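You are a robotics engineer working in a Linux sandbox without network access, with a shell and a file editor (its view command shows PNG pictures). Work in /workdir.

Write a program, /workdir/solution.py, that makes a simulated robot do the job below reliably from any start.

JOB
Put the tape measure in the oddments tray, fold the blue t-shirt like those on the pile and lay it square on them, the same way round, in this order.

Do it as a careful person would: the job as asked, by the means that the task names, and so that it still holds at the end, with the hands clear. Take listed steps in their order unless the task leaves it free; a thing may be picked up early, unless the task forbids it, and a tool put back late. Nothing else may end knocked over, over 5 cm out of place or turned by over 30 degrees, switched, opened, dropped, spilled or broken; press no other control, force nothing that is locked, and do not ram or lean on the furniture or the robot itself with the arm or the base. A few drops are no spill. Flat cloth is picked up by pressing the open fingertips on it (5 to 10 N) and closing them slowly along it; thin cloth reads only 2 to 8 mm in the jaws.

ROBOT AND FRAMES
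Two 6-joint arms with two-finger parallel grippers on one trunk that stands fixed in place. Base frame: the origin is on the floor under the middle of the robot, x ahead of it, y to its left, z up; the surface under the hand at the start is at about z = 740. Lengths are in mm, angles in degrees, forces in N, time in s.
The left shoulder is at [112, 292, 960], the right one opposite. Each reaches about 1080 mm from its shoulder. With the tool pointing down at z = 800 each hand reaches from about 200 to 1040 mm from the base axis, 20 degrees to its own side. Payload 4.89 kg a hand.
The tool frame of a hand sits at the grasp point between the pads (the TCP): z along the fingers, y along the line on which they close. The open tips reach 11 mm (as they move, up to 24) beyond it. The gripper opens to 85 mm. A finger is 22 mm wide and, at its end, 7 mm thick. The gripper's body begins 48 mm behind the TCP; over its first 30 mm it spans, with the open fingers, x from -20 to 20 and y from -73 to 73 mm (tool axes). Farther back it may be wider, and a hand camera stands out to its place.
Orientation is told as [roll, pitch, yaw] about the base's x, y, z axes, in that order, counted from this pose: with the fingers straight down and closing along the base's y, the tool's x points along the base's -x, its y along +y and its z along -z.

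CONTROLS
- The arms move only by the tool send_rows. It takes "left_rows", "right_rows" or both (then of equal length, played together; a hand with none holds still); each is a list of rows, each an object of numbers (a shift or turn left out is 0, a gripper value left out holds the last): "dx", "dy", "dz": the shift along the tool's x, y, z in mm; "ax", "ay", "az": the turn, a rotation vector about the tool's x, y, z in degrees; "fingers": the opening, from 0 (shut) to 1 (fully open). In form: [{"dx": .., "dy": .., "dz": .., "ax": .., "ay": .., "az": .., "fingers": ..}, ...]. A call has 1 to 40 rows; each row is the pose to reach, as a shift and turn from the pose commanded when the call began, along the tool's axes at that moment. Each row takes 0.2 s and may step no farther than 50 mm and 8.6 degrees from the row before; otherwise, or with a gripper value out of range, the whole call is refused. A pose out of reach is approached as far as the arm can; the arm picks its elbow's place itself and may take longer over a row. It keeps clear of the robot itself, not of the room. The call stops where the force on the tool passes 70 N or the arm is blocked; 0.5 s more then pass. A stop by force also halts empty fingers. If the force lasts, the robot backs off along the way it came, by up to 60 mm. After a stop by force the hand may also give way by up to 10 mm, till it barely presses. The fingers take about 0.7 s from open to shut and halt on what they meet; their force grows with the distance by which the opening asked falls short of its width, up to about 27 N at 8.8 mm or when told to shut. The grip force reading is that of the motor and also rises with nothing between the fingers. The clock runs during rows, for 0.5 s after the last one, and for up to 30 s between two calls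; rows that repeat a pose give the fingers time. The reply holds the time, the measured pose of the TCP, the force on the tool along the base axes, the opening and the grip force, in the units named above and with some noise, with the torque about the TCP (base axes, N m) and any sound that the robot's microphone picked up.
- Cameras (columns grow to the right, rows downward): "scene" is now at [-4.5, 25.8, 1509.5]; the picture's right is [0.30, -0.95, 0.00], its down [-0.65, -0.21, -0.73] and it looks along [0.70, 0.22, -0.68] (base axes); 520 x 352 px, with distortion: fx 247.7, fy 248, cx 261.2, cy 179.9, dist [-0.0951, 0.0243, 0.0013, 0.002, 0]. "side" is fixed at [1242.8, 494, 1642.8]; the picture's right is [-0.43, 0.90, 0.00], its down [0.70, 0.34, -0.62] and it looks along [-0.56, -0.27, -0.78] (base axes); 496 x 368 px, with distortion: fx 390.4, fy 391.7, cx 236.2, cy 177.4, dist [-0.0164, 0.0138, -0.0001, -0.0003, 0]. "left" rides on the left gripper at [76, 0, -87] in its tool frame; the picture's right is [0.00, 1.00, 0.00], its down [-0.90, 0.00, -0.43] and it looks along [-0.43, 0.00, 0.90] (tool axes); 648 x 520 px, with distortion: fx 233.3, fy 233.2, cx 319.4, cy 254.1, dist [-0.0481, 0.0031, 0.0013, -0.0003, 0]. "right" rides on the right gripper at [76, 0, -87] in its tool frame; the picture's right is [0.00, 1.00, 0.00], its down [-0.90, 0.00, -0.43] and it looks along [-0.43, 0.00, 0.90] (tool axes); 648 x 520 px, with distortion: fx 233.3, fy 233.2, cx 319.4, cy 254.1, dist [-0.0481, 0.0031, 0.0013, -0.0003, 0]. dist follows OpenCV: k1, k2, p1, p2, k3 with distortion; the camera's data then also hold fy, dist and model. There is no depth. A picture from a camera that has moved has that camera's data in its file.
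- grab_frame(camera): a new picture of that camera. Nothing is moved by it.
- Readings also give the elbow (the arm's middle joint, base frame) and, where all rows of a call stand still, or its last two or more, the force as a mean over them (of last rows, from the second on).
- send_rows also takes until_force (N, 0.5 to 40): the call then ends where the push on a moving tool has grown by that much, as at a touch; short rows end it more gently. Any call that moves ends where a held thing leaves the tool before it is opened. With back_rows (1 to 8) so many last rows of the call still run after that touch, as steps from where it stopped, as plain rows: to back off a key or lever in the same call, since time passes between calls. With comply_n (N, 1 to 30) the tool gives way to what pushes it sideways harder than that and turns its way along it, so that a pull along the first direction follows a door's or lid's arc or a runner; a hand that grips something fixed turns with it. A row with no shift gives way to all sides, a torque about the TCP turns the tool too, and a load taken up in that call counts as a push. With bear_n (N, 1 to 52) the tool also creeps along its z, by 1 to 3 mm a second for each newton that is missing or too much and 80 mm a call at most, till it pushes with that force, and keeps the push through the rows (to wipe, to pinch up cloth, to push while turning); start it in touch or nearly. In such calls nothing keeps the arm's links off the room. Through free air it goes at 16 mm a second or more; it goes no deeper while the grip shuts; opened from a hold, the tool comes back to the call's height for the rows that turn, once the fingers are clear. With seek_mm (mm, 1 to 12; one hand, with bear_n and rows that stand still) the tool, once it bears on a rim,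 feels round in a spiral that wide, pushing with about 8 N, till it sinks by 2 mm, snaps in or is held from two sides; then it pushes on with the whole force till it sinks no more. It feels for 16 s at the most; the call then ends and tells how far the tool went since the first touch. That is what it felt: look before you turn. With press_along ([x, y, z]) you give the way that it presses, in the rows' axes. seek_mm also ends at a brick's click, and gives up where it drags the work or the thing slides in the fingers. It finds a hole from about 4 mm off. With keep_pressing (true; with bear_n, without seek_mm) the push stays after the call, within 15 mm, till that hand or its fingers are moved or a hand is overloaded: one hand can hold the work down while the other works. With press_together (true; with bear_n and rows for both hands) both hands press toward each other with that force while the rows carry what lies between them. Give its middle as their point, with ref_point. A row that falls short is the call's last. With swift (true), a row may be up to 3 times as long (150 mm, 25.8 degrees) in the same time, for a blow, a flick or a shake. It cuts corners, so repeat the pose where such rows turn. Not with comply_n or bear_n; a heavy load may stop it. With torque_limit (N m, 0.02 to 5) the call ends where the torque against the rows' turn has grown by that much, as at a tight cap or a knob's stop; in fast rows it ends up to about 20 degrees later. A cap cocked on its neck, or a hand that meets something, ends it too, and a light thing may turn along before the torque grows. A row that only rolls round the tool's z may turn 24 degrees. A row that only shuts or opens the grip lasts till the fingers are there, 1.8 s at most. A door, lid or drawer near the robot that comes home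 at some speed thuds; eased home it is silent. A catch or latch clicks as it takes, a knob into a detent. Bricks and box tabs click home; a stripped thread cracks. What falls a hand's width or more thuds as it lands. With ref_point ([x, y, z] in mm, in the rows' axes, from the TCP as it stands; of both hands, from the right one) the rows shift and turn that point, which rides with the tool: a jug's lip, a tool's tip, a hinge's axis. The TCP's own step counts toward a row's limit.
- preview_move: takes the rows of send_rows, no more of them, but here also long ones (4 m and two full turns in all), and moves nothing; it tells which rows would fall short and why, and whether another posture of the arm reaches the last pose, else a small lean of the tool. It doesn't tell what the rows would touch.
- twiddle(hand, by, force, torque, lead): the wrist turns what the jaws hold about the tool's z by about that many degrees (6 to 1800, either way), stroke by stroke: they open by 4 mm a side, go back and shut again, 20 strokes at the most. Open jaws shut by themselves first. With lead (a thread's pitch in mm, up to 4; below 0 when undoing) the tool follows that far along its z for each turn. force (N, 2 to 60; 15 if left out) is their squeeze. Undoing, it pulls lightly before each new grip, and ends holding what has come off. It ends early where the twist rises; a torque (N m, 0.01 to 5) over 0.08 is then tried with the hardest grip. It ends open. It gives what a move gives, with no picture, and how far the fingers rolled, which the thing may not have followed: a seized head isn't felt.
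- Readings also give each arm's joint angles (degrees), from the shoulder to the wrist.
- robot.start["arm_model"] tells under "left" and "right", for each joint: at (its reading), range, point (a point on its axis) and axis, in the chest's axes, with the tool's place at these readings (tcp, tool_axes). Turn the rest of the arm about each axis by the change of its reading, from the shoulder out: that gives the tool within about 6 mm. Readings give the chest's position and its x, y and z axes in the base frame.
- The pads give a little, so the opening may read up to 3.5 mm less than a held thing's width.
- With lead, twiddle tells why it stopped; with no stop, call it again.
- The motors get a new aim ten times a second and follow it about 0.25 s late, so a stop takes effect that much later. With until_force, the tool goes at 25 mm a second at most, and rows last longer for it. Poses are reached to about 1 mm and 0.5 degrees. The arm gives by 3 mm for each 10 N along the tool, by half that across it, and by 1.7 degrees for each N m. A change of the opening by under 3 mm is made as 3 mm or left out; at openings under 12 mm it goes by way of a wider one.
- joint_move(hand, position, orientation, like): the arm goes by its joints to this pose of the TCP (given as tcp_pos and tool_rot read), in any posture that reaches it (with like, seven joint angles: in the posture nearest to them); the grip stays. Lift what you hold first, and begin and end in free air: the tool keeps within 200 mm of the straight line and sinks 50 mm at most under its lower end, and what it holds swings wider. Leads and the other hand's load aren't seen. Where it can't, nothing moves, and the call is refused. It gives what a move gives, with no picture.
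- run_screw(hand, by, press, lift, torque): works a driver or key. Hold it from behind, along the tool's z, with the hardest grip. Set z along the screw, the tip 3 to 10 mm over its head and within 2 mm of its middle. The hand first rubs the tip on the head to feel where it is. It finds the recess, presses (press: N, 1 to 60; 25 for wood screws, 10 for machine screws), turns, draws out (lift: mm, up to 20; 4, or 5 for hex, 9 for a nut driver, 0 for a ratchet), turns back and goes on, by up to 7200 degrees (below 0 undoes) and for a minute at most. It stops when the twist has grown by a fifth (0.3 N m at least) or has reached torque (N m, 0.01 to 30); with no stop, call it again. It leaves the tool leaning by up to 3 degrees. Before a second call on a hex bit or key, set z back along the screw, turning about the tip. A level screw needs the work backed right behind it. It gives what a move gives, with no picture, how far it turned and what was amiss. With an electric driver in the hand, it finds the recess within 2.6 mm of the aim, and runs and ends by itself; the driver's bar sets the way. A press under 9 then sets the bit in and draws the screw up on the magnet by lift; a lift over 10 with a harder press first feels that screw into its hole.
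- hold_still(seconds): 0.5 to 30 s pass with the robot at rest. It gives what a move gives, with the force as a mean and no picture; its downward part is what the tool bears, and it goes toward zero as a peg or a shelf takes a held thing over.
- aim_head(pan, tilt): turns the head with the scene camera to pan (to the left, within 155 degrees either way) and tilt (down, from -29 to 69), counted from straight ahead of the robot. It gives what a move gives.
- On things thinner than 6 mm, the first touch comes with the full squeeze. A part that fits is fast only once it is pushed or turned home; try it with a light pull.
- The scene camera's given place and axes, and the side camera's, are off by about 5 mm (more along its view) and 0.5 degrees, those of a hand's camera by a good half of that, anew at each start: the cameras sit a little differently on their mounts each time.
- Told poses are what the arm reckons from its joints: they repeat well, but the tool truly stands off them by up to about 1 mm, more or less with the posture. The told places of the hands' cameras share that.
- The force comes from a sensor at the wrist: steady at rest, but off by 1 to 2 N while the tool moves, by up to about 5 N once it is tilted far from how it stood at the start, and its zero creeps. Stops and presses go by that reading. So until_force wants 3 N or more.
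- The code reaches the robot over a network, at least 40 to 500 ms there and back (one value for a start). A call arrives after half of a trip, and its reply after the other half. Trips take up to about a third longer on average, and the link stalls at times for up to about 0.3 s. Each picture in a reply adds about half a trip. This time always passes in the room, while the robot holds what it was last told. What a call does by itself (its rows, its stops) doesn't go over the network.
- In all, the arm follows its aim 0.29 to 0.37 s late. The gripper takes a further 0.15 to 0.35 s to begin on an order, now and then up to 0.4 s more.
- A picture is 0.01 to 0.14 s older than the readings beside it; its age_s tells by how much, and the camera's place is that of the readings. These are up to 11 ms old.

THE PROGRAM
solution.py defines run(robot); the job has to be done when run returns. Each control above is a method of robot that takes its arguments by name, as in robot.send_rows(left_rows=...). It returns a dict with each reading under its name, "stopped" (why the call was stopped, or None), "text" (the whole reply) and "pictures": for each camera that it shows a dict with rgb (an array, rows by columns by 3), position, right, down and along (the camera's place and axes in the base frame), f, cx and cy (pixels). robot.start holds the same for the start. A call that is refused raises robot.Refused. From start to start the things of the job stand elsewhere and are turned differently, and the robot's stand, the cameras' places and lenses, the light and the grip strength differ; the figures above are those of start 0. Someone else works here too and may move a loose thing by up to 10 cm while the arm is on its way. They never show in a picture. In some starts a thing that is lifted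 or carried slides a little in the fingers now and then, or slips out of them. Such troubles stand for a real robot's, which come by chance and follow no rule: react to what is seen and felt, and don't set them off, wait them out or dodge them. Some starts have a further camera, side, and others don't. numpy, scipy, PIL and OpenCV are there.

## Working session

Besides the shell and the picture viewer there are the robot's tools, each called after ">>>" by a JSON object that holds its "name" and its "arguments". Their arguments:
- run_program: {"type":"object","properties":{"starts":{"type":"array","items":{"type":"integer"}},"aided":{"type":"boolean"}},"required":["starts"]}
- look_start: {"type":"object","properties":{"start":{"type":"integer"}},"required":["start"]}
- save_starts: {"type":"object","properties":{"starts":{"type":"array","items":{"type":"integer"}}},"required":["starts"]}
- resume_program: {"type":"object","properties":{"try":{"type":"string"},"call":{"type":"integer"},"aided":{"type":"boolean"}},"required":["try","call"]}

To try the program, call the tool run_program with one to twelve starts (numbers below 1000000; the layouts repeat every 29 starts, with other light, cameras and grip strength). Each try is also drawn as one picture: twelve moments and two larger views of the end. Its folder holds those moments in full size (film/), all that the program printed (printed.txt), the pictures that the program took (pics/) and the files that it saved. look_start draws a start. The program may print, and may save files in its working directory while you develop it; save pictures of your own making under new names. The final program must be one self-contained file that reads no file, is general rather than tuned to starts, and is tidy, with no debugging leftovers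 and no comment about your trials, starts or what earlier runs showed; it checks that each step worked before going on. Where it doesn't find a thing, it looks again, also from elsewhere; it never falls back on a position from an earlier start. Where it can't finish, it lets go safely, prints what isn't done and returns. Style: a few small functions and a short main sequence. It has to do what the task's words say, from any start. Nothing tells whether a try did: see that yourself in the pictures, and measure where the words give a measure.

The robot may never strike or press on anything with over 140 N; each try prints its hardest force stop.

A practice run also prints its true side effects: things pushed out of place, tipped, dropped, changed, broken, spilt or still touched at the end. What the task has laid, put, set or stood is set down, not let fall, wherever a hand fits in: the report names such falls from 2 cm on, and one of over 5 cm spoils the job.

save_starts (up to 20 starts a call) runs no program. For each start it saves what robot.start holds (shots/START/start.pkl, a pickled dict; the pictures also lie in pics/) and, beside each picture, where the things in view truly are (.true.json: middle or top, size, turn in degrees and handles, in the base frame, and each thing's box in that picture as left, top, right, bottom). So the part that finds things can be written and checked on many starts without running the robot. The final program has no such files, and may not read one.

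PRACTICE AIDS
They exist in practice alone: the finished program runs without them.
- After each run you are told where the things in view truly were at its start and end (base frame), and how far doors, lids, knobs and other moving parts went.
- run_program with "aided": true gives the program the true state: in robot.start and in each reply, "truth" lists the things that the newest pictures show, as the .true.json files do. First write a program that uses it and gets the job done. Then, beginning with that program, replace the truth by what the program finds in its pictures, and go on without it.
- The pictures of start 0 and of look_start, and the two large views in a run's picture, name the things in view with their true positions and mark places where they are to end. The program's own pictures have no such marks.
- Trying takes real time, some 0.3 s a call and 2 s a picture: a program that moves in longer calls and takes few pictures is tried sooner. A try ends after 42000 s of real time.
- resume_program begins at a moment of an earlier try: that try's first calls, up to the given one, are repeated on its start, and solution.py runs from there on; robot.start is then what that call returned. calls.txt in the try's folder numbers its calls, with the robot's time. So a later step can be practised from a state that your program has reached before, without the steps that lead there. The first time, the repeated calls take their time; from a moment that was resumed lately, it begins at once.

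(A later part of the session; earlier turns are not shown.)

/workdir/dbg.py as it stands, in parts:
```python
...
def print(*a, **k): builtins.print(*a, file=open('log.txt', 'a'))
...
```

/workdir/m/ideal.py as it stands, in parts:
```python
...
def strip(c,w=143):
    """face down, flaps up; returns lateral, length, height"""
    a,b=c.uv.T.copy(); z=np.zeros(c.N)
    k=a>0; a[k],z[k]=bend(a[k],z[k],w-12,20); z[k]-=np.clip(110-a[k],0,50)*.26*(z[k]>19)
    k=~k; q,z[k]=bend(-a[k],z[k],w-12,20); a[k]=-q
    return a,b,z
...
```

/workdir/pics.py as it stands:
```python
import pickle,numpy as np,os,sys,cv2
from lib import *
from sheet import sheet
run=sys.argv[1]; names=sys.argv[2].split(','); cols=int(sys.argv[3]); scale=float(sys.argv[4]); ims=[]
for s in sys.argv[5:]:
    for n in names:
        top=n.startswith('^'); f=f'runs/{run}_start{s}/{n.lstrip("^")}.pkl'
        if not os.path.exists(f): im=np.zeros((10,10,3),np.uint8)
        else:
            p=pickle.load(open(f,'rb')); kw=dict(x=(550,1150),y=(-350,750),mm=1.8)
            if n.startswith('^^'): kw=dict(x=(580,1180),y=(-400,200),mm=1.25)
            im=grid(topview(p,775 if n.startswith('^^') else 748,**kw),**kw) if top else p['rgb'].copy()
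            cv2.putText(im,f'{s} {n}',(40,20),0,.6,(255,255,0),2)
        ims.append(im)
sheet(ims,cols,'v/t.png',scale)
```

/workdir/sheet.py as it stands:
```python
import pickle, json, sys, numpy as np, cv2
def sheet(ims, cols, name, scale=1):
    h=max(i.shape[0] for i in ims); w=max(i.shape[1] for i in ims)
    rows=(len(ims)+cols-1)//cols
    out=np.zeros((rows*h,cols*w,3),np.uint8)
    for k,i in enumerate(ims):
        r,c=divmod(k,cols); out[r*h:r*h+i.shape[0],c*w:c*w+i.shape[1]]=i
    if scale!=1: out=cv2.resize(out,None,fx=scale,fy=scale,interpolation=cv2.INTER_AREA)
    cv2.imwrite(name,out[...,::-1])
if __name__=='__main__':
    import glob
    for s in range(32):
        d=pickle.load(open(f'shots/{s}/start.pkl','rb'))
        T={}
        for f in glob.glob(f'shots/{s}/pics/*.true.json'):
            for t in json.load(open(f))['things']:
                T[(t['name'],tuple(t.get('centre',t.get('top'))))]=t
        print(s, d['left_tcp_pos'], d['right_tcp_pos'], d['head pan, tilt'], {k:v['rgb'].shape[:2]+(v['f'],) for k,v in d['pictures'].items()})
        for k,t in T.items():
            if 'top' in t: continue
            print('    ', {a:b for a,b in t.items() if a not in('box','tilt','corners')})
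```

```bash
cd /workdir; S="0 1 2 4 5 7 9 11 14 18 10 23"; python3 pics.py 007 ^^m_right 4 1 $S; cp v/t.png v/a.png; python3 pics.py 007 ^c_left 4 0.8 $S; cp v/t.png v/b.png;  python3 pics.py 007 ^e_left 4 0.8 $S; cp v/t.png v/c.png; for s in 0 1 2; do cat runs/007_start$s/log.txt | sed -E "s/, 'corners'.*//; s/\.0([],}])/\1/g; s/np.float64//g" | cut -c1-210; done
```

```text
variant ('slow', 'open', 'even', 'even', 'table', 0.42, 6)
survey tape [ 860.1 -168.6  779. ] tray (array([701.6, 636.5, 740. ]), 0.0) pile (array([ 899.2, -166.4,  779. ]), 17.904447555541992)
tape [ 860.1 -168.6  779. ] [ 866.5 -170.4  779. ]
grip t=16.1  l [867, -171, 784] lean 20 F[0, -1, 1] gap 0.0@21.7 | r [639, -330, 1100] lean 10 F[0, 0, 0] gap 85.3@0.0
survey tape [887.1 -87.  779. ] tray (array([702., 636., 740.]), 0.0) pile (array([ 899.3, -166.2,  779. ]), 17.878698348999023)
tape [887.1 -87.  779. ] [892.4 -88.5 779. ]
grip t=35.8  l [893, -89, 784] lean 14 F[-1, -1, 1] gap 53.5@26.3 | r [641, -331, 1100] lean 10 F[1, 1, 0] gap 85.3@0.1
tray (array([702., 636., 740.]), 0.0) (array([702., 640., 740.]), 0.0)
set t=45.5 stopped in row 8 (left hand): the force on the tool changed by as much l [703, 640, 749] lean 15 F[0, -1, 2] gap 53.5@26.4 | r [641, -331, 1101] lean 10 F[-1, 0, 0] gap 85.3@0.0
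survey tape [702.9 635.6 740. ] tray (array([701.5, 636.6, 740. ]), 0.0) pile (array([ 898.9, -167.7,  779. ]), 18.43494987487793)
down t=56.1  l [830, 467, 744] lean 0 F[0, 0, 1] gap 35.7@0.1 | r [842, 62, 744] lean 1 F[0, 0, 1] gap 35.7@0.0
pinch t=64.1  l [830, 467, 743] lean 0 F[-1, -2, 7] gap 5.2@3.8 | r [843, 63, 742] lean 2 F[-1, 3, 6] gap 4.4@3.4
again t=70.9  l [830, 466, 743] lean 0 F[0, -2, 2] gap 4.8@3.3 | r [843, 63, 743] lean 2 F[0, 2, 2] gap 4.0@4.6
again t=77.3  l [830, 466, 743] lean 0 F[0, -2, 2] gap 4.8@3.0 | r [843, 64, 743] lean 2 F[-1, 1, 3] gap 3.1@27.0
edge 602.0 cy 254.7070117149445
hang t=82.6  l [618, 479, 1427] lean 45 F[0, -4, 1] gap 3.1@26.8 | r [614, 31, 1427] lean 45 F[0, 4, -2] gap 3.1@26.5
    a {'own_corners': [[611, 487, 1406], [609, 23, 1408], [691, 7, 890], [630, 482, 903]], 'neck': [645, 267, 783], 'top_z': 1444, 'lies_open': 0.13
turn t=86.8  l [980, 481, 1021] lean 45 F[-1, -4, 2] gap 3.1@26.5 | r [980, 32, 1021] lean 45 F[-1, 5, -1] gap 3.1@26.7
    b {'own_corners': [[973, 490, 999], [974, 24, 1002], [750, 31, 741], [736, 520, 751]], 'neck': [586, 261, 739], 'top_z': 1037, 'lies_open': 0.51
hem t=90.6  l [699, 479, 757] lean 20 F[0, -4, 2] gap 3.1@26.8 | r [701, 30, 757] lean 20 F[0, 5, 0] gap 3.1@26.5
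    c {'own_corners': [[687, 492, 750], [691, 13, 742], [729, 33, 741], [718, 523, 745]], 'neck': [582, 259, 725], 'top_z': 794, 'lies_open': 0.46
fold {'left': (932.0), 'right': (940.0)} left rim 237.2929882850555 collar 696.0 690.0
down t=99.3  l [917, 464, 747] lean 0 F[0, -1, 1] gap 34.4@0.2 | r [925, 45, 750] lean 16 F[0, 0, 0] gap 36.8@0.0
pinch t=110.3  l [917, 464, 745] lean 1 F[0, -3, 6] gap 4.8@5.8 | r [927, 47, 746] lean 16 F[0, 4, 7] gap 4.8@2.7
again t=117.5  l [917, 463, 746] lean 1 F[0, -1, 2] gap 4.4@4.0 | r [927, 47, 746] lean 16 F[0, 2, 0] gap 4.0@2.8
again t=119.9  l [917, 463, 746] lean 1 F[1, -1, 1] gap 2.7@26.7 | r [927, 47, 747] lean 16 F[0, 2, 1] gap 2.7@26.6
x1 977.0 632.0 -63.74713910792278
fhang t=125.2  l [977, 140, 1163] lean 45 F[-1, 0, 1] gap 2.7@26.9 | r [979, -267, 1168] lean 45 F[0, 2, -2] gap 2.7@26.9
    d {'own_corners': [[908, 144, 893], [927, -312, 950], [992, -295, 845], [955, 163, 875]], 'neck': [945, -23, 781], 'top_z': 1171, 'lies_open': 0.14
flipped t=129.7  l [630, 144, 759] lean 20 F[0, 0, 1] gap 2.7@26.9 | r [631, -270, 759] lean 20 F[1, 1, 0] gap 2.7@26.5
    e {'own_corners': [[759, 114, 741], [757, -284, 776], [886, -334, 754], [815, 151, 741]], 'neck': [926, -31, 781], 'top_z': 815, 'lies_open': 0.5
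near 614.0 far 966.0 rim 221.74713910792278
down t=140.8  l [633, 80, 750] lean 18 F[0, -1, 2] gap 35.9@0.1 | r [876, 79, 748] lean 10 F[0, 0, 0] gap 36.8@0.0
pinch t=148.4  l [634, 80, 748] lean 18 F[0, 0, 6] gap 2.3@27.3 | r [878, 80, 744] lean 10 F[-2, 1, 4] gap 4.8@5.1
again t=150.6  l [634, 80, 748] lean 18 F[-1, 0, 6] gap 2.3@26.7 | r [878, 80, 745] lean 10 F[0, 0, 1] gap 3.1@26.8
line t=155.7  l [731, -171, 1286] lean 40 F[1, -1, 0] gap 2.3@27.0 | r [959, -96, 1284] lean 60 F[-2, 3, -2] gap 3.1@26.8
    g {'own_corners': [[739, -233, 1002], [748, -137, 830], [951, -150, 816], [946, -93, 1083]], 'neck': [984, -31, 1135], 'top_z': 1305, 'lies_open': 0.13
half t=159.4  l [787, -353, 1059] lean 51 F[0, -1, 1] gap 2.3@26.8 | r [1021, -275, 1059] lean 46 F[-1, 3, 0] gap 3.1@26.7
    h {'own_corners': [[758, -323, 772], [720, -128, 786], [959, -159, 780], [993, -250, 861]], 'neck': [1043, -208, 909], 'top_z': 1077, 'lies_open': 0.24
landed t=163.4  l [705, -96, 801] lean 30 F[-1, -1, 1] gap 2.3@26.5 | r [933, -19, 801] lean 16 F[0, 1, 0] gap 3.1@26.4
end t=168.0  l [748, 165, 1059] lean 18 F[-1, -1, 1] gap 30.4@0.1 | r [830, -169, 1089] lean 22 F[0, 1, -1] gap 30.4@0.0
    m {'own_corners': [[729, -325, 744], [720, -128, 785], [959, -159, 780], [993, -182, 803]], 'neck': [1023, -149, 793], 'top_z': 842, 'lies_open': 0.27
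variant ('fast', 'open', 'drag', 'drag', 'table', 0.7, 9)
survey tape [ 814.8 -163.9  779. ] tray (array([701.1, 644.9, 740. ]), 0.0) pile (array([ 854.5, -169.3,  779. ]), 4.763641834259033)
tape [ 814.8 -163.9  779. ] [ 813.5 -167.8  779. ]
grip t=16.8  l [814, -167, 784] lean 11 F[0, 0, 0] gap 53.6@32.5 | r [640, -331, 1101] lean 10 F[-1, 0, 0] gap 85.3@0.1
tray (array([701.1, 644.9, 740. ]), 0.0) (array([698.4, 648. , 740. ]), 0.0)
set t=26.5 stopped in row 7 (left hand): the force on the tool changed by as much l [699, 649, 748] lean 12 F[0, 0, 1] gap 53.6@32.8 | r [640, -331, 1101] lean 10 F[-1, -1, 0] gap 85.3@0.0
survey tape [697.6 654.  740. ] tray (array([700.6, 644.9, 740. ]), 0.0) pile (array([ 854.4, -169.7,  779. ]), 4.899092674255371)
down t=37.0  l [781, 519, 745] lean 0 F[0, 0, 1] gap 35.6@0.0 | r [812, 118, 746] lean 3 F[-1, 0, 1] gap 36.4@0.1
pinch t=43.4  l [781, 519, 743] lean 0 F[0, -1, 6] gap 4.8@7.1 | r [813, 118, 743] lean 3 F[0, 0, 6] gap 2.8@32.9
again t=50.1  l [781, 519, 743] lean 0 F[0, -1, 2] gap 4.8@4.8 | r [813, 118, 743] lean 3 F[0, 0, 6] gap 2.8@33.1
again t=56.5  l [782, 519, 743] lean 1 F[0, -1, 2] gap 4.8@3.8 | r [813, 118, 743] lean 3 F[-1, 0, 6] gap 2.8@32.5
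edge 596.0 cy 236.3928820344952
hang t=61.8  l [588, 458, 1427] lean 45 F[1, -3, 0] gap 4.8@3.8 | r [587, 11, 1427] lean 45 F[-1, 2, 0] gap 2.8@32.0
    a {'own_corners': [[585, 469, 1411], [578, 2, 1407], [610, -2, 883], [620, 480, 898]], 'neck': [630, 242, 785], 'top_z': 1445, 'lies_open': 0.13
turn t=66.4  l [973, 462, 1019] lean 45 F[0, -3, 0] gap 4.8@3.6 | r [973, 13, 1020] lean 45 F[-2, 3, 1] gap 2.8@33.3
    b {'own_corners': [[969, 473, 1003], [964, 4, 1000], [776, 8, 741], [784, 473, 741]], 'neck': [581, 238, 733], 'top_z': 1037, 'lies_open': 0.53
hem t=70.0  l [694, 461, 756] lean 20 F[0, -3, 1] gap 4.8@3.8 | r [694, 11, 757] lean 20 F[0, 2, 1] gap 2.8@32.5
    c {'own_corners': [[687, 479, 742], [682, -2, 742], [761, 9, 741], [776, 471, 741]], 'neck': [577, 240, 720], 'top_z': 778, 'lies_open': 0.49
fold {'left': (946.0), 'right': (942.0)} left rim 241.6071179655048 collar 688.0 680.0
down t=78.3  l [932, 447, 748] lean 0 F[0, 0, 1] gap 35.6@0.1 | r [927, 26, 751] lean 14 F[-1, 0, 1] gap 36.0@0.3
pinch t=84.6  l [933, 446, 746] lean 1 F[-1, -2, 5] gap 3.6@32.3 | r [929, 27, 747] lean 15 F[-2, 2, 6] gap 4.3@4.1
again t=87.7  l [933, 446, 746] lean 1 F[-1, -1, 6] gap 3.6@33.1 | r [929, 27, 748] lean 15 F[-1, 1, 1] gap 2.8@33.7
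x1 1026.0 626.0 -87.56926994947919
fhang t=92.8  l [1027, 116, 1165] lean 49 F[0, -1, 0] gap 3.2@32.6 | r [1028, -291, 1168] lean 45 F[-1, 1, -1] gap 2.8@32.9
    d {'own_corners': [[951, 117, 917], [958, -304, 931], [1062, -330, 868], [1024, 167, 889]], 'neck': [1007, -66, 781], 'top_z': 1178, 'lies_open': 0.14
flipped t=97.4  l [626, 119, 758] lean 20 F[0, -1, 0] gap 3.2@33.0 | r [625, -292, 759] lean 20 F[0, 1, 1] gap 2.8@33.3
    e {'own_corners': [[771, 98, 742], [766, -311, 786], [849, -343, 741], [844, 154, 741]], 'neck': [1000, -77, 782], 'top_z': 812, 'lies_open': 0.55
near 610.0 far 976.0 rim 225.56926994947918
down t=107.4  l [629, 55, 751] lean 18 F[0, 0, 1] gap 59.2@0.0 | r [871, 56, 749] lean 10 F[-1, 0, 0] gap 60.1@0.0
pinch t=113.8  l [633, 54, 747] lean 18 F[1, -1, 10] gap 7.6@16.8 | r [873, 57, 744] lean 10 F[-1, 0, 9] gap 3.6@32.8
line t=118.5  l [689, -136, 1283] lean 40 F[1, -1, -1] gap 6.9@15.1 | r [931, -114, 1283] lean 50 F[-1, 0, 1] gap 3.6@33.1
    g {'own_corners': [[746, -88, 1110], [737, -80, 875], [897, -149, 808], [938, -72, 1125]], 'neck': [999, -79, 1128], 'top_z': 1311, 'lies_open': 0.1
half t=121.9  l [703, -323, 1060] lean 41 F[0, 0, 0] gap 6.9@14.5 | r [946, -302, 1059] lean 37 F[-1, -1, 1] gap 3.6@32.9
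    h {'own_corners': [[754, -277, 887], [729, -135, 782], [900, -155, 780], [947, -263, 895]], 'neck': [1016, -271, 899], 'top_z': 1083, 'lies_open': 0.2
landed t=125.6  l [680, -53, 802] lean 30 F[0, -1, 1] gap 6.9@14.6 | r [924, -33, 801] lean 12 F[-1, 0, 0] gap 3.6@32.4
end t=129.9  l [704, 160, 1059] lean 18 F[0, 0, 0] gap 30.0@0.1 | r [785, -170, 1090] lean 22 F[0, 0, 0] gap 29.5@0.0
    m {'own_corners': [[748, -216, 811], [727, -136, 781], [900, -155, 780], [945, -177, 789]], 'neck': [1008, -171, 781], 'top_z': 836, 'lies_open': 0.3
variant ('ramp', 'open', 'even', 'drag', 'table', 0.55, 6)
survey tape [831.1 -81.7 779. ] tray (array([698.3, 738.8, 740. ]), 0.0) pile (array([869.8, -87.4, 779. ]), 4.085616588592529)
tape [831.1 -81.7 779. ] [830.6 -78.3 779. ]
grip t=16.6  l [830, -79, 783] lean 3 F[0, 0, 0] gap 53.6@29.8 | r [639, -330, 1100] lean 10 F[0, 0, 0] gap 85.2@0.0
tray (array([698.3, 738.8, 740. ]), 0.0) (array([697.1, 739. , 740. ]), 0.0)
set t=26.6 stopped in row 7 (left hand): the force on the tool changed by as much l [698, 739, 747] lean 3 F[0, 0, 1] gap 53.6@29.4 | r [639, -330, 1100] lean 10 F[0, 0, 0] gap 85.2@0.1
survey tape [697.9 742.3 740. ] tray (array([698. , 738.9, 740. ]), 0.0) pile (array([869.9, -87.2, 779. ]), 4.085616588592529)
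down t=38.2  l [795, 614, 746] lean 0 F[0, 0, 1] gap 36.0@0.0 | r [839, 210, 750] lean 21 F[0, 0, 0] gap 36.4@0.0
pinch t=47.0  l [795, 613, 743] lean 0 F[-1, -1, 6] gap 4.4@10.0 | r [841, 211, 746] lean 21 F[0, 0, 6] gap 4.8@9.5
again t=53.9  l [795, 613, 743] lean 0 F[0, 0, 2] gap 4.8@6.4 | r [842, 212, 746] lean 21 F[0, 0, 3] gap 3.6@29.7
again t=60.4  l [795, 613, 743] lean 0 F[0, 0, 2] gap 4.8@4.6 | r [842, 212, 746] lean 21 F[0, 1, 3] gap 3.6@29.7
edge 598.0 cy 316.71368936581734
hang t=65.8  l [616, 542, 1427] lean 45 F[3, 0, 0] gap 4.8@5.1 | r [613, 95, 1426] lean 45 F[1, 3, 0] gap 3.6@29.8
    a {'own_corners': [[617, 552, 1413], [607, 85, 1407], [656, 81, 876], [644, 562, 898]], 'neck': [649, 334, 783], 'top_z': 1448, 'lies_open': 0.11
turn t=70.2  l [977, 541, 1021] lean 45 F[3, 0, 1] gap 4.8@4.8 | r [976, 91, 1021] lean 52 F[1, 4, 1] gap 3.6@29.5
    b {'own_corners': [[979, 551, 1007], [973, 82, 1001], [715, 69, 741], [757, 570, 742]], 'neck': [582, 317, 730], 'top_z': 1043, 'lies_open': 0.53
hem t=74.1  l [696, 543, 756] lean 20 F[2, -2, 1] gap 4.8@4.8 | r [695, 93, 756] lean 20 F[1, 2, 1] gap 3.6@29.2
    c {'own_corners': [[685, 532, 742], [681, 83, 750], [695, 65, 741], [747, 561, 742]], 'neck': [578, 319, 706], 'top_z': 775, 'lies_open': 0.5
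fold {'left': (942.0), 'right': (942.0)} left rim 239.28631063418266 collar 692.0 684.0
down t=83.4  l [926, 526, 747] lean 0 F[0, 0, 0] gap 32.8@0.2 | r [926, 106, 752] lean 24 F[0, 0, 1] gap 36.8@0.1
pinch t=91.6  l [926, 526, 744] lean 1 F[-2, 0, 6] gap 4.8@6.8 | r [929, 108, 748] lean 24 F[0, 0, 7] gap 4.0@5.4
again t=98.9  l [926, 525, 745] lean 0 F[-1, -1, 1] gap 3.6@10.3 | r [928, 108, 748] lean 24 F[0, 1, 2] gap 2.4@29.5
again t=100.9  l [927, 525, 745] lean 0 F[-1, -1, 2] gap 3.2@29.5 | r [928, 108, 748] lean 24 F[0, 1, 2] gap 2.4@29.8
x1 1028.0 628.0 -7.586208693284306
fhang t=106.1  l [1029, 198, 1164] lean 45 F[3, 1, 0] gap 3.2@29.7 | r [1028, -212, 1167] lean 45 F[0, 2, 0] gap 2.0@29.8
    d {'own_corners': [[972, 212, 929], [972, -235, 935], [1040, -252, 866], [1013, 218, 882]], 'neck': [1016, 14, 781], 'top_z': 1182, 'lies_open': 0.13
flipped t=111.1  l [628, 200, 758] lean 20 F[2, 0, 1] gap 3.2@30.1 | r [628, -215, 759] lean 20 F[1, 1, 1] gap 2.0@29.8
    e {'own_corners': [[812, 221, 742], [804, -239, 763], [883, -255, 741], [848, 222, 741]], 'neck': [1008, 12, 783], 'top_z': 816, 'lies_open': 0.57
near 614.0 far 1006.0 rim 233.5862086932843
down t=121.5  l [633, 135, 750] lean 18 F[1, 0, 1] gap 47.2@0.0 | r [875, 136, 749] lean 17 F[0, 0, 0] gap 47.2@0.0
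pinch t=131.0  l [636, 135, 747] lean 18 F[2, 1, 7] gap 5.2@6.7 | r [878, 137, 745] lean 17 F[0, -1, 6] gap 4.0@4.2
again t=134.1  l [636, 135, 747] lean 18 F[1, 0, 2] gap 3.6@29.5 | r [878, 137, 746] lean 17 F[0, 0, 1] gap 2.8@30.0
line t=139.1  l [707, -50, 1285] lean 40 F[2, 2, 0] gap 3.6@29.3 | r [948, -33, 1283] lean 58 F[0, 2, 0] gap 2.8@30.1
    g {'own_corners': [[666, -76, 1054], [706, -37, 840], [915, -7, 805], [946, 24, 1100]], 'neck': [988, -77, 1109], 'top_z': 1306, 'lies_open': 0.11
half t=143.0  l [715, -239, 1059] lean 40 F[2, 2, 1] gap 3.6@29.5 | r [962, -222, 1060] lean 37 F[0, 1, 0] gap 2.8@29.7
    h {'own_corners': [[644, -222, 836], [681, -51, 761], [924, -23, 780], [942, -166, 872]], 'neck': [961, -241, 872], 'top_z': 1081, 'lies_open': 0.23
landed t=147.1  l [696, 32, 802] lean 30 F[1, 0, 1] gap 3.6@29.5 | r [940, 49, 800] lean 21 F[0, 0, 1] gap 2.8@30.0
end t=152.0  l [719, 243, 1060] lean 18 F[1, 0, 0] gap 29.6@0.0 | r [799, -87, 1090] lean 22 F[0, 0, 0] gap 30.0@0.0
    m {'own_corners': [[627, -187, 742], [681, -51, 756], [924, -23, 780], [943, -121, 793]], 'neck': [968, -130, 826], 'top_z': 830, 'lies_open': 0.28
```

View /workdir/v/a.png

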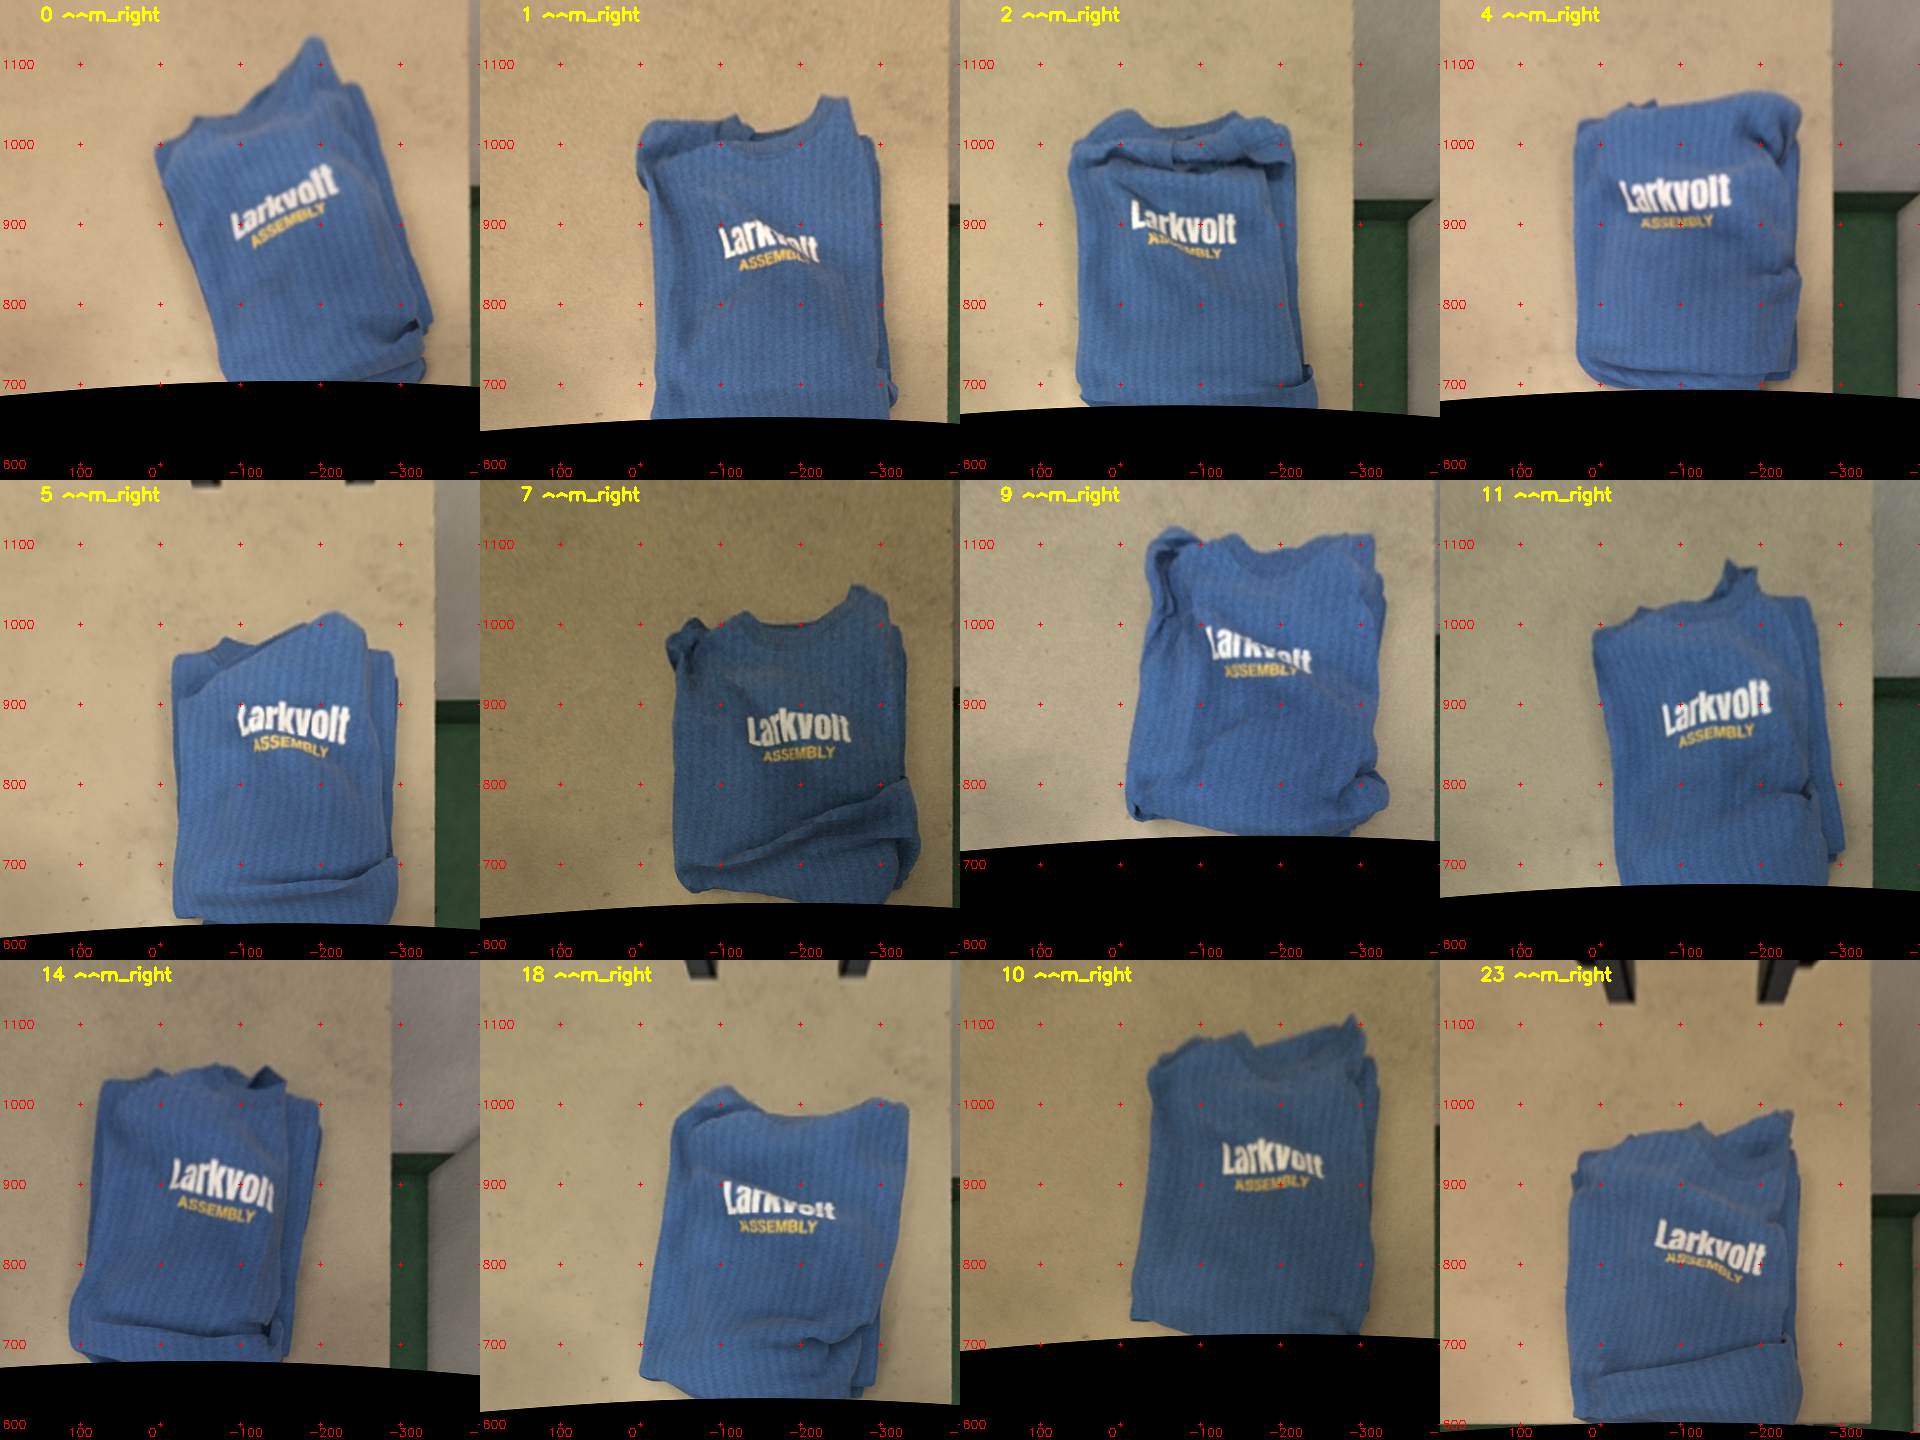

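View /workdir/v/b.png

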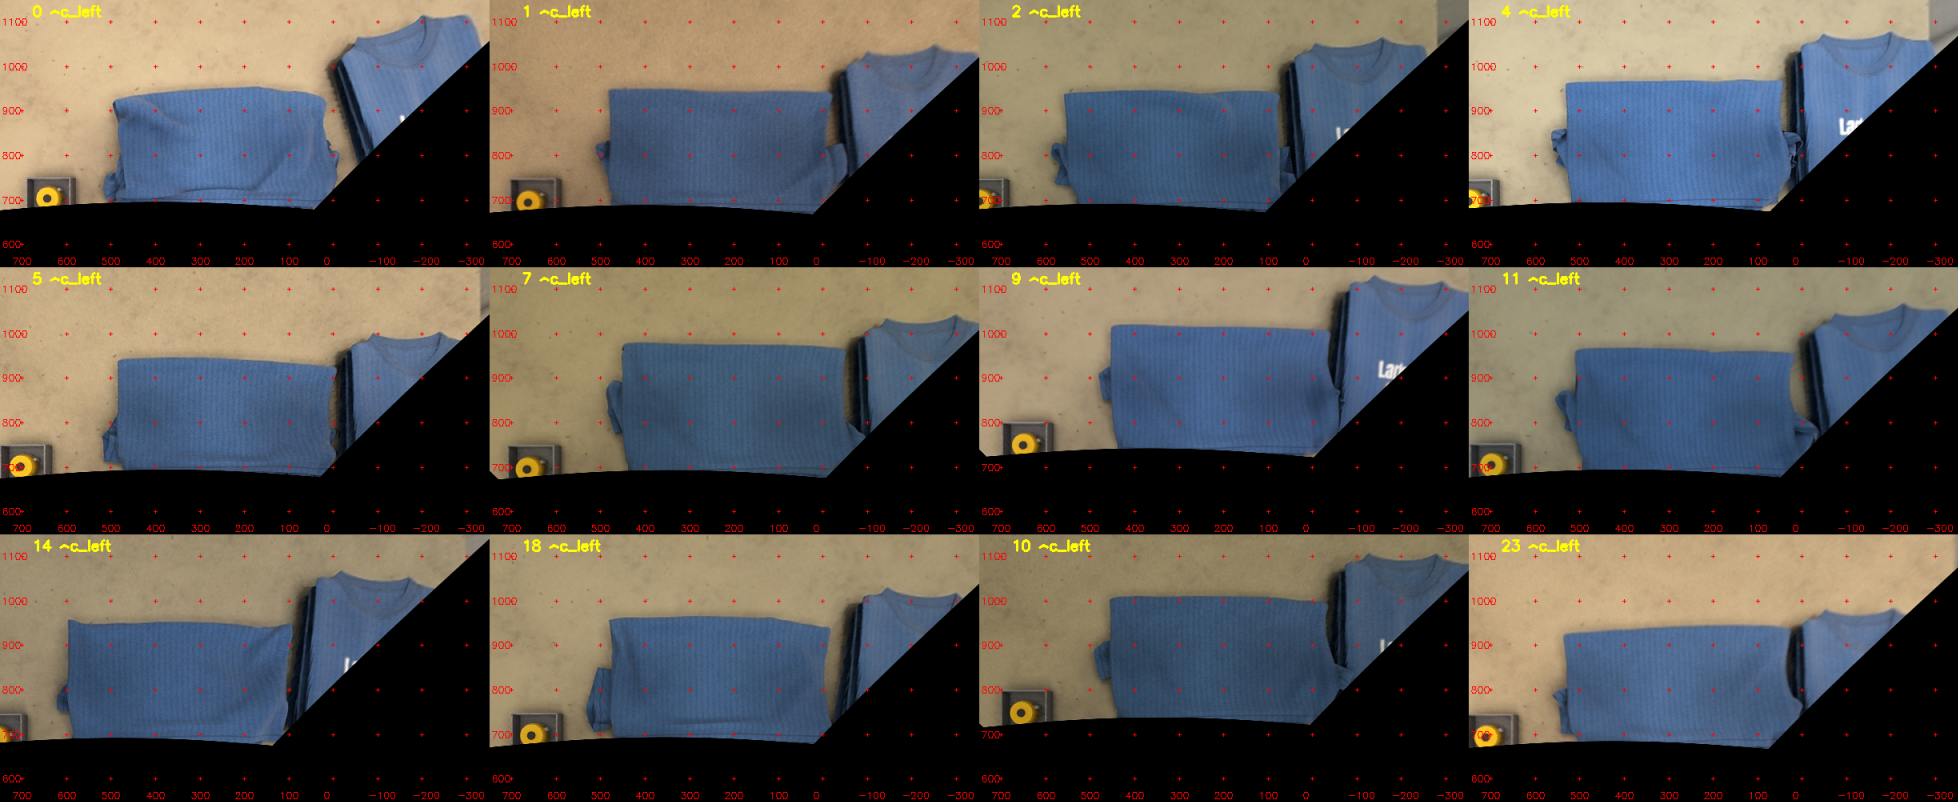

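View /workdir/v/c.png

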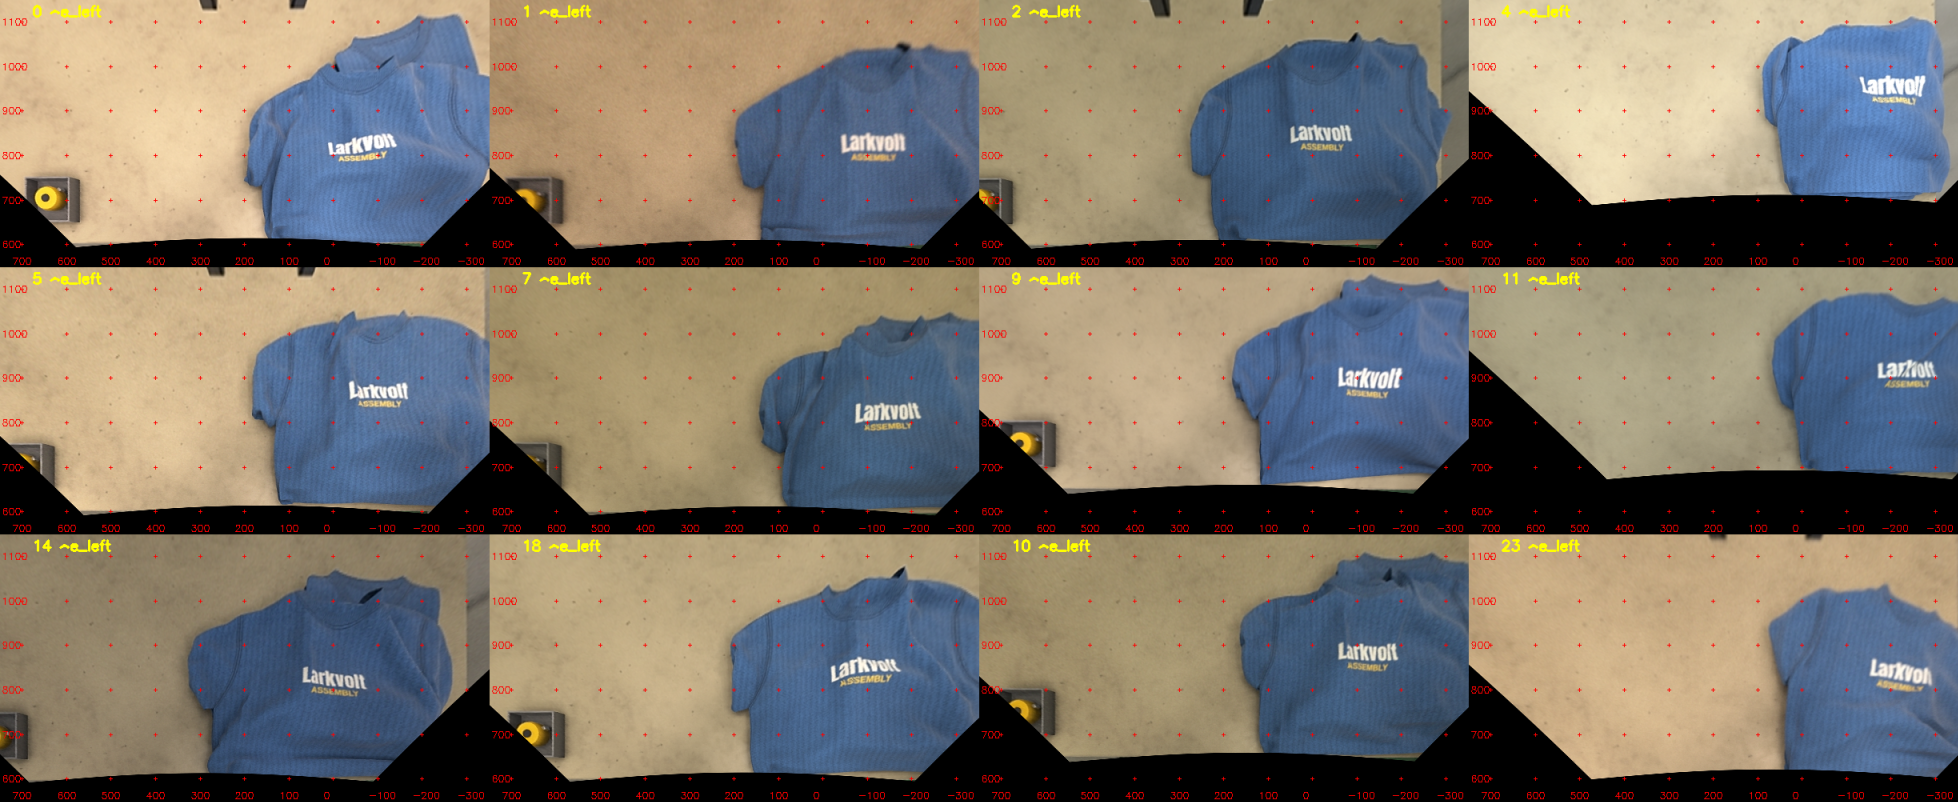

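```bash
cd /workdir; cat > tab.py <<'E'
import sys,re,pickle,numpy as np
run=sys.argv[1]; tags=sys.argv[2].split(',')
for s in sys.argv[3:]:
    out=[]
    for l in open(f'runs/{run}_start{s}/log.txt'):
        w=l.split()
        if w[0] not in tags: continue
        if '{' in l and 'own_corners' in l:
            d=eval(l[l.index('{'):]); f=lambda p:'%d,%d,%d'%tuple(p); out.append(w[0]+' hem '+' '.join(map(f,d['own_corners'][:2]))+' slv '+' '.join(map(f,d['own_corners'][2:]))+' neck '+f(d['neck'])+' top %d'%d['top_z'])
        elif 'gap' in l and 'g' in sys.argv[0]+tags[0]: out.append(w[0]+' '+' '.join(re.findall(r'gap (\S+)',l))+(' STOP' if 'stopped' in l else ''))
        else: out.append(re.sub(r'np.float64|lean |\.0\b|(?<=\.\d)\d+','',l.strip()).replace(', ',','))
    print(s,('; ' if tags[0]=='g' else '\n   ').join(out))
E
S="0 1 2 4 5 7 9 11 14 18 10 23"; python3 tab.py 007 g,variant,pinch,again,hang,fhang,line,landed $S | sed -E 's/; g hem[^;]*//; s/variant//; s/again/a/g'; python3 tab.py 007 b,c,fold,edge $S
```

```text
0  ('slow','open','even','even','table',0.4,6); pinch 5.2@3.8 4.4@3.4; a 4.8@3.3 4.0@4.6; a 4.8@3.0 3.1@27.0; hang 3.1@26.8 3.1@26.5; pinch 4.8@5.8 4.8@2.7; a 4.4@4.0 4.0@2.8; a 2.7@26.7 2.7@26.6; fhang 2.7@26.9 2.7@26.9; pinch 2.3@27.3 4.8@5.1; a 2.3@26.7 3.1@26.8; line 2.3@27.0 3.1@26.8; landed 2.3@26.5 3.1@26.4
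1  ('fast','open','drag','drag','table',0.7,9); pinch 4.8@7.1 2.8@32.9; a 4.8@4.8 2.8@33.1; a 4.8@3.8 2.8@32.5; hang 4.8@3.8 2.8@32.0; pinch 3.6@32.3 4.3@4.1; a 3.6@33.1 2.8@33.7; fhang 3.2@32.6 2.8@32.9; pinch 7.6@16.8 3.6@32.8; line 6.9@15.1 3.6@33.1; landed 6.9@14.6 3.6@32.4
2  ('ramp','open','even','drag','table',0.5,6); pinch 4.4@10.0 4.8@9.5; a 4.8@6.4 3.6@29.7; a 4.8@4.6 3.6@29.7; hang 4.8@5.1 3.6@29.8; pinch 4.8@6.8 4.0@5.4; a 3.6@10.3 2.4@29.5; a 3.2@29.5 2.4@29.8; fhang 3.2@29.7 2.0@29.8; pinch 5.2@6.7 4.0@4.2; a 3.6@29.5 2.8@30.0; line 3.6@29.3 2.8@30.1; landed 3.6@29.5 2.8@30.0
4  ('slow','lift','drag','even','pile',0.4,9); pinch 4.0@27.8 4.3@3.0; a 4.0@28.0 3.6@9.2; a 4.0@27.7 3.6@7.8; hang 4.0@28.2 3.6@8.4; pinch 5.0@4.5 1.3@28.4; a 4.0@3.2 1.3@27.9; a 2.6@2.7 1.3@27.2; fhang 2.3@27.6 0.7@27.8; pinch 4.0@4.2 3.6@11.2; a 2.0@27.9 4.3@4.8; a 2.0@28.1 4.3@4.0; line 2.0@28.1 2.6@27.8; landed 2.0@27.3 2.6@27.5
5  ('fast','lift','even','drag','table',0.4,10); pinch 3.2@41.2 3.6@41.9; hang 3.2@41.6 3.6@41.7; pinch 4.8@4.8 2.0@41.8; a 2.0@41.9 2.0@42.3; fhang 2.0@42.0 2.0@41.7; pinch 4.8@6.3 2.0@14.3; a 4.4@6.6 1.6@42.2; a 4.0@15.3 1.6@41.6; line 4.0@15.2 1.6@42.0; landed 4.0@15.2 1.6@41.9
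7  ('ramp','lift','drag','even','table',0.7,6); pinch 4.0@20.5 4.8@3.3; a 4.0@20.6 4.4@4.9; a 4.0@20.9 3.6@20.8; hang 4.0@20.6 3.6@20.5; pinch 6.1@3.0 6.1@3.8; a 3.6@2.3 3.2@20.6; a 2.5@21.1 3.2@20.8; fhang 2.1@20.2 3.2@20.8; pinch 4.0@21.0 4.0@20.5; line 4.0@20.3 3.6@20.8; landed 4.0@21.1 3.6@20.9
9  ('ramp','open','drag','drag','table',0.9,9); pinch 5.3@4.0 4.4@20.9; a 5.3@5.4 4.4@21.0; a 4.4@20.4 4.4@20.4; hang 3.9@20.5 4.4@21.2; pinch 1.6@20.6 1.6@21.0; fhang 1.6@20.8 1.6@21.0; pinch 7.1@4.3 8.5@4.9; a 6.4@5.2 6.0@7.8; a 4.4@21.1 6.4@6.8; line 4.4@21.4 4.8@20.1; landed 4.4@21.3 4.8@20.5
11  ('fast','wide','even','even','pile',0.7,6); pinch 4.0@29.9 4.3@29.5; hang 4.0@29.8 4.3@29.8; pinch 2.2@21.0 2.2@9.5; a 2.2@21.2 2.2@29.6; fhang 2.2@21.0 2.2@29.7; pinch 4.0@8.6 3.2@7.1; a 4.0@8.5 2.5@6.5; a 4.3@5.0 2.2@29.8; line 4.0@4.2 2.2@30.0; landed 4.0@4.8 2.2@29.4
14  ('ramp','wide','drag','even','table',0.3,9); pinch 5.8@3.7 3.2@2.7; a 4.8@12.6 2.6@20.5; a 4.5@20.6 2.6@20.6; hang 4.5@21.1 2.6@20.6; pinch 2.9@21.2 4.5@20.9; fhang 2.9@20.8 3.8@21.2; pinch 4.5@3.7 4.5@3.1; a 2.6@20.9 1.9@20.5; line 2.6@20.5 1.9@20.8; landed 2.6@20.7 1.9@21.2
18  ('slow','wide','even','drag','table',0.5,10); pinch 4.0@10.1 2.0@44.2; a 3.5@43.8 2.0@43.7; hang 3.3@43.5 2.0@43.7; pinch 4.8@8.3 4.4@9.1; a 4.0@9.4 2.4@43.4; a 4.0@6.1 2.4@44.2; fhang 3.5@4.7 2.0@43.6; pinch 4.8@4.2 4.4@9.6; a 3.5@6.8 4.4@7.0; a 2.9@44.4 3.3@44.5; line 2.9@44.2 3.3@43.6; landed 2.9@44.1 3.3@44.0
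10  ('fast','open','drag','even','table',0.5,6); pinch 4.0@39.4 3.6@41.2; hang 4.0@38.8 3.6@41.6; pinch 2.1@39.6 3.6@4.8; a 2.1@39.6 3.1@4.7; a 2.1@39.8 2.3@42.0; fhang 2.1@39.4 2.1@41.7; pinch 4.4@42.0 4.0@9.2; a 4.4@41.9 3.1@41.8; line 4.0@41.7 3.1@41.4; landed 4.0@41.5 3.1@41.6
23  ('ramp','tiny','even','drag','pile',0.5,9); pinch 5.2@6.7 4.7@7.9; a 3.6@43.1 3.6@42.6; hang 3.1@43.2 3.6@43.0; pinch 2.1@42.6 2.9@43.1; fhang 2.1@43.3 2.9@42.3; pinch 2.3@42.8 3.9@4.9; a 2.3@42.9 2.3@42.9; line 2.3@42.8 2.3@42.9; landed 2.3@43.0 2.3@43.0
0 edge 602 cy 254.7
   b hem 973,490,999 974,24,1002 slv 750,31,741 736,520,751 neck 586,261,739 top 1037
   c hem 687,492,750 691,13,742 slv 729,33,741 718,523,745 neck 582,259,725 top 794
   fold {'left': (932),'right': (940)} left rim 237.2 collar 696 690
1 edge 596 cy 236.3
   b hem 969,473,1003 964,4,1000 slv 776,8,741 784,473,741 neck 581,238,733 top 1037
   c hem 687,479,742 682,-2,742 slv 761,9,741 776,471,741 neck 577,240,720 top 778
   fold {'left': (946),'right': (942)} left rim 241.6 collar 688 680
2 edge 598 cy 316.7
   b hem 979,551,1007 973,82,1001 slv 715,69,741 757,570,742 neck 582,317,730 top 1043
   c hem 685,532,742 681,83,750 slv 695,65,741 747,561,742 neck 578,319,706 top 775
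   fold {'left': (942),'right': (942)} left rim 239.2 collar 692 684
4 edge 600 cy 288
   b hem 979,524,1003 977,55,1005 slv 773,61,741 794,531,741 neck 604,283,742 top 1040
   c hem 686,526,742 696,48,742 slv 766,61,741 786,531,741 neck 595,283,742 top 786
   fold {'left': (964),'right': (966)} left rim 242 collar 694 688
5 edge 600 cy 242
   b hem 972,482,1004 973,7,1001 slv 719,7,750 741,502,742 neck 578,232,722 top 1038
   c hem 690,475,742 685,13,751 slv 701,12,741 730,501,741 neck 578,235,708 top 779
   fold {'left': (942),'right': (928)} left rim 240 collar 696 690
7 edge 598 cy 204.6
   b hem 968,439,1001 969,-24,1004 slv 739,-41,741 801,446,749 neck 600,221,742 top 1040
   c hem 680,440,742 691,-37,746 slv 734,-43,741 797,445,746 neck 596,221,742 top 776
   fold {'left': (978),'right': (968)} left rim 245.3 collar 694 688
9 edge 648 cy 212.4
   b hem 1021,450,1000 1027,-20,1003 slv 794,-14,742 887,434,741 neck 653,221,742 top 1042
   c hem 726,441,742 745,-34,745 slv 782,-8,741 881,433,741 neck 643,223,742 top 787
   fold {'left': (1018),'right': (1008)} left rim 239.5 collar 742 736
11 edge 602 cy 263.8
   b hem 969,499,995 971,37,1008 slv 731,23,741 788,516,741 neck 598,282,742 top 1042
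   c hem 675,501,742 692,23,753 slv 719,22,741 785,514,741 neck 593,282,740 top 773
   fold {'left': (966),'right': (958)} left rim 246.1 collar 696 690
14 edge 598 cy 349.9
   b hem 971,585,1002 977,125,1002 slv 811,127,744 789,591,741 neck 579,369,722 top 1039
   c hem 686,592,742 697,139,742 slv 791,129,745 766,592,741 neck 578,370,702 top 780
   fold {'left': (946),'right': (940)} left rim 246.0 collar 692 686
18 edge 600 cy 233.4
   b hem 973,473,1006 978,5,1002 slv 682,17,757 726,500,745 neck 646,248,741 top 1040
   c hem 691,476,742 701,23,757 slv 661,15,757 718,501,742 neck 637,251,742 top 775
   fold {'left': (960),'right': (946)} left rim 242.5 collar 694 690
10 edge 646 cy 217.1
   b hem 1022,455,1007 1019,-14,1000 slv 806,-10,741 884,438,741 neck 639,223,741 top 1042
   c hem 726,443,742 737,-29,742 slv 804,-11,741 876,435,741 neck 632,223,730 top 791
   fold {'left': (1008),'right': (998)} left rim 236.8 collar 738 734
23 edge 592 cy 288
   b hem 965,523,1001 968,51,1009 slv 719,52,741 734,525,743 neck 580,272,718 top 1043
   c hem 675,496,741 687,45,749 slv 716,50,741 724,523,741 neck 579,270,704 top 780
   fold {'left': (928),'right': (942)} left rim 246 collar 686 680
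```

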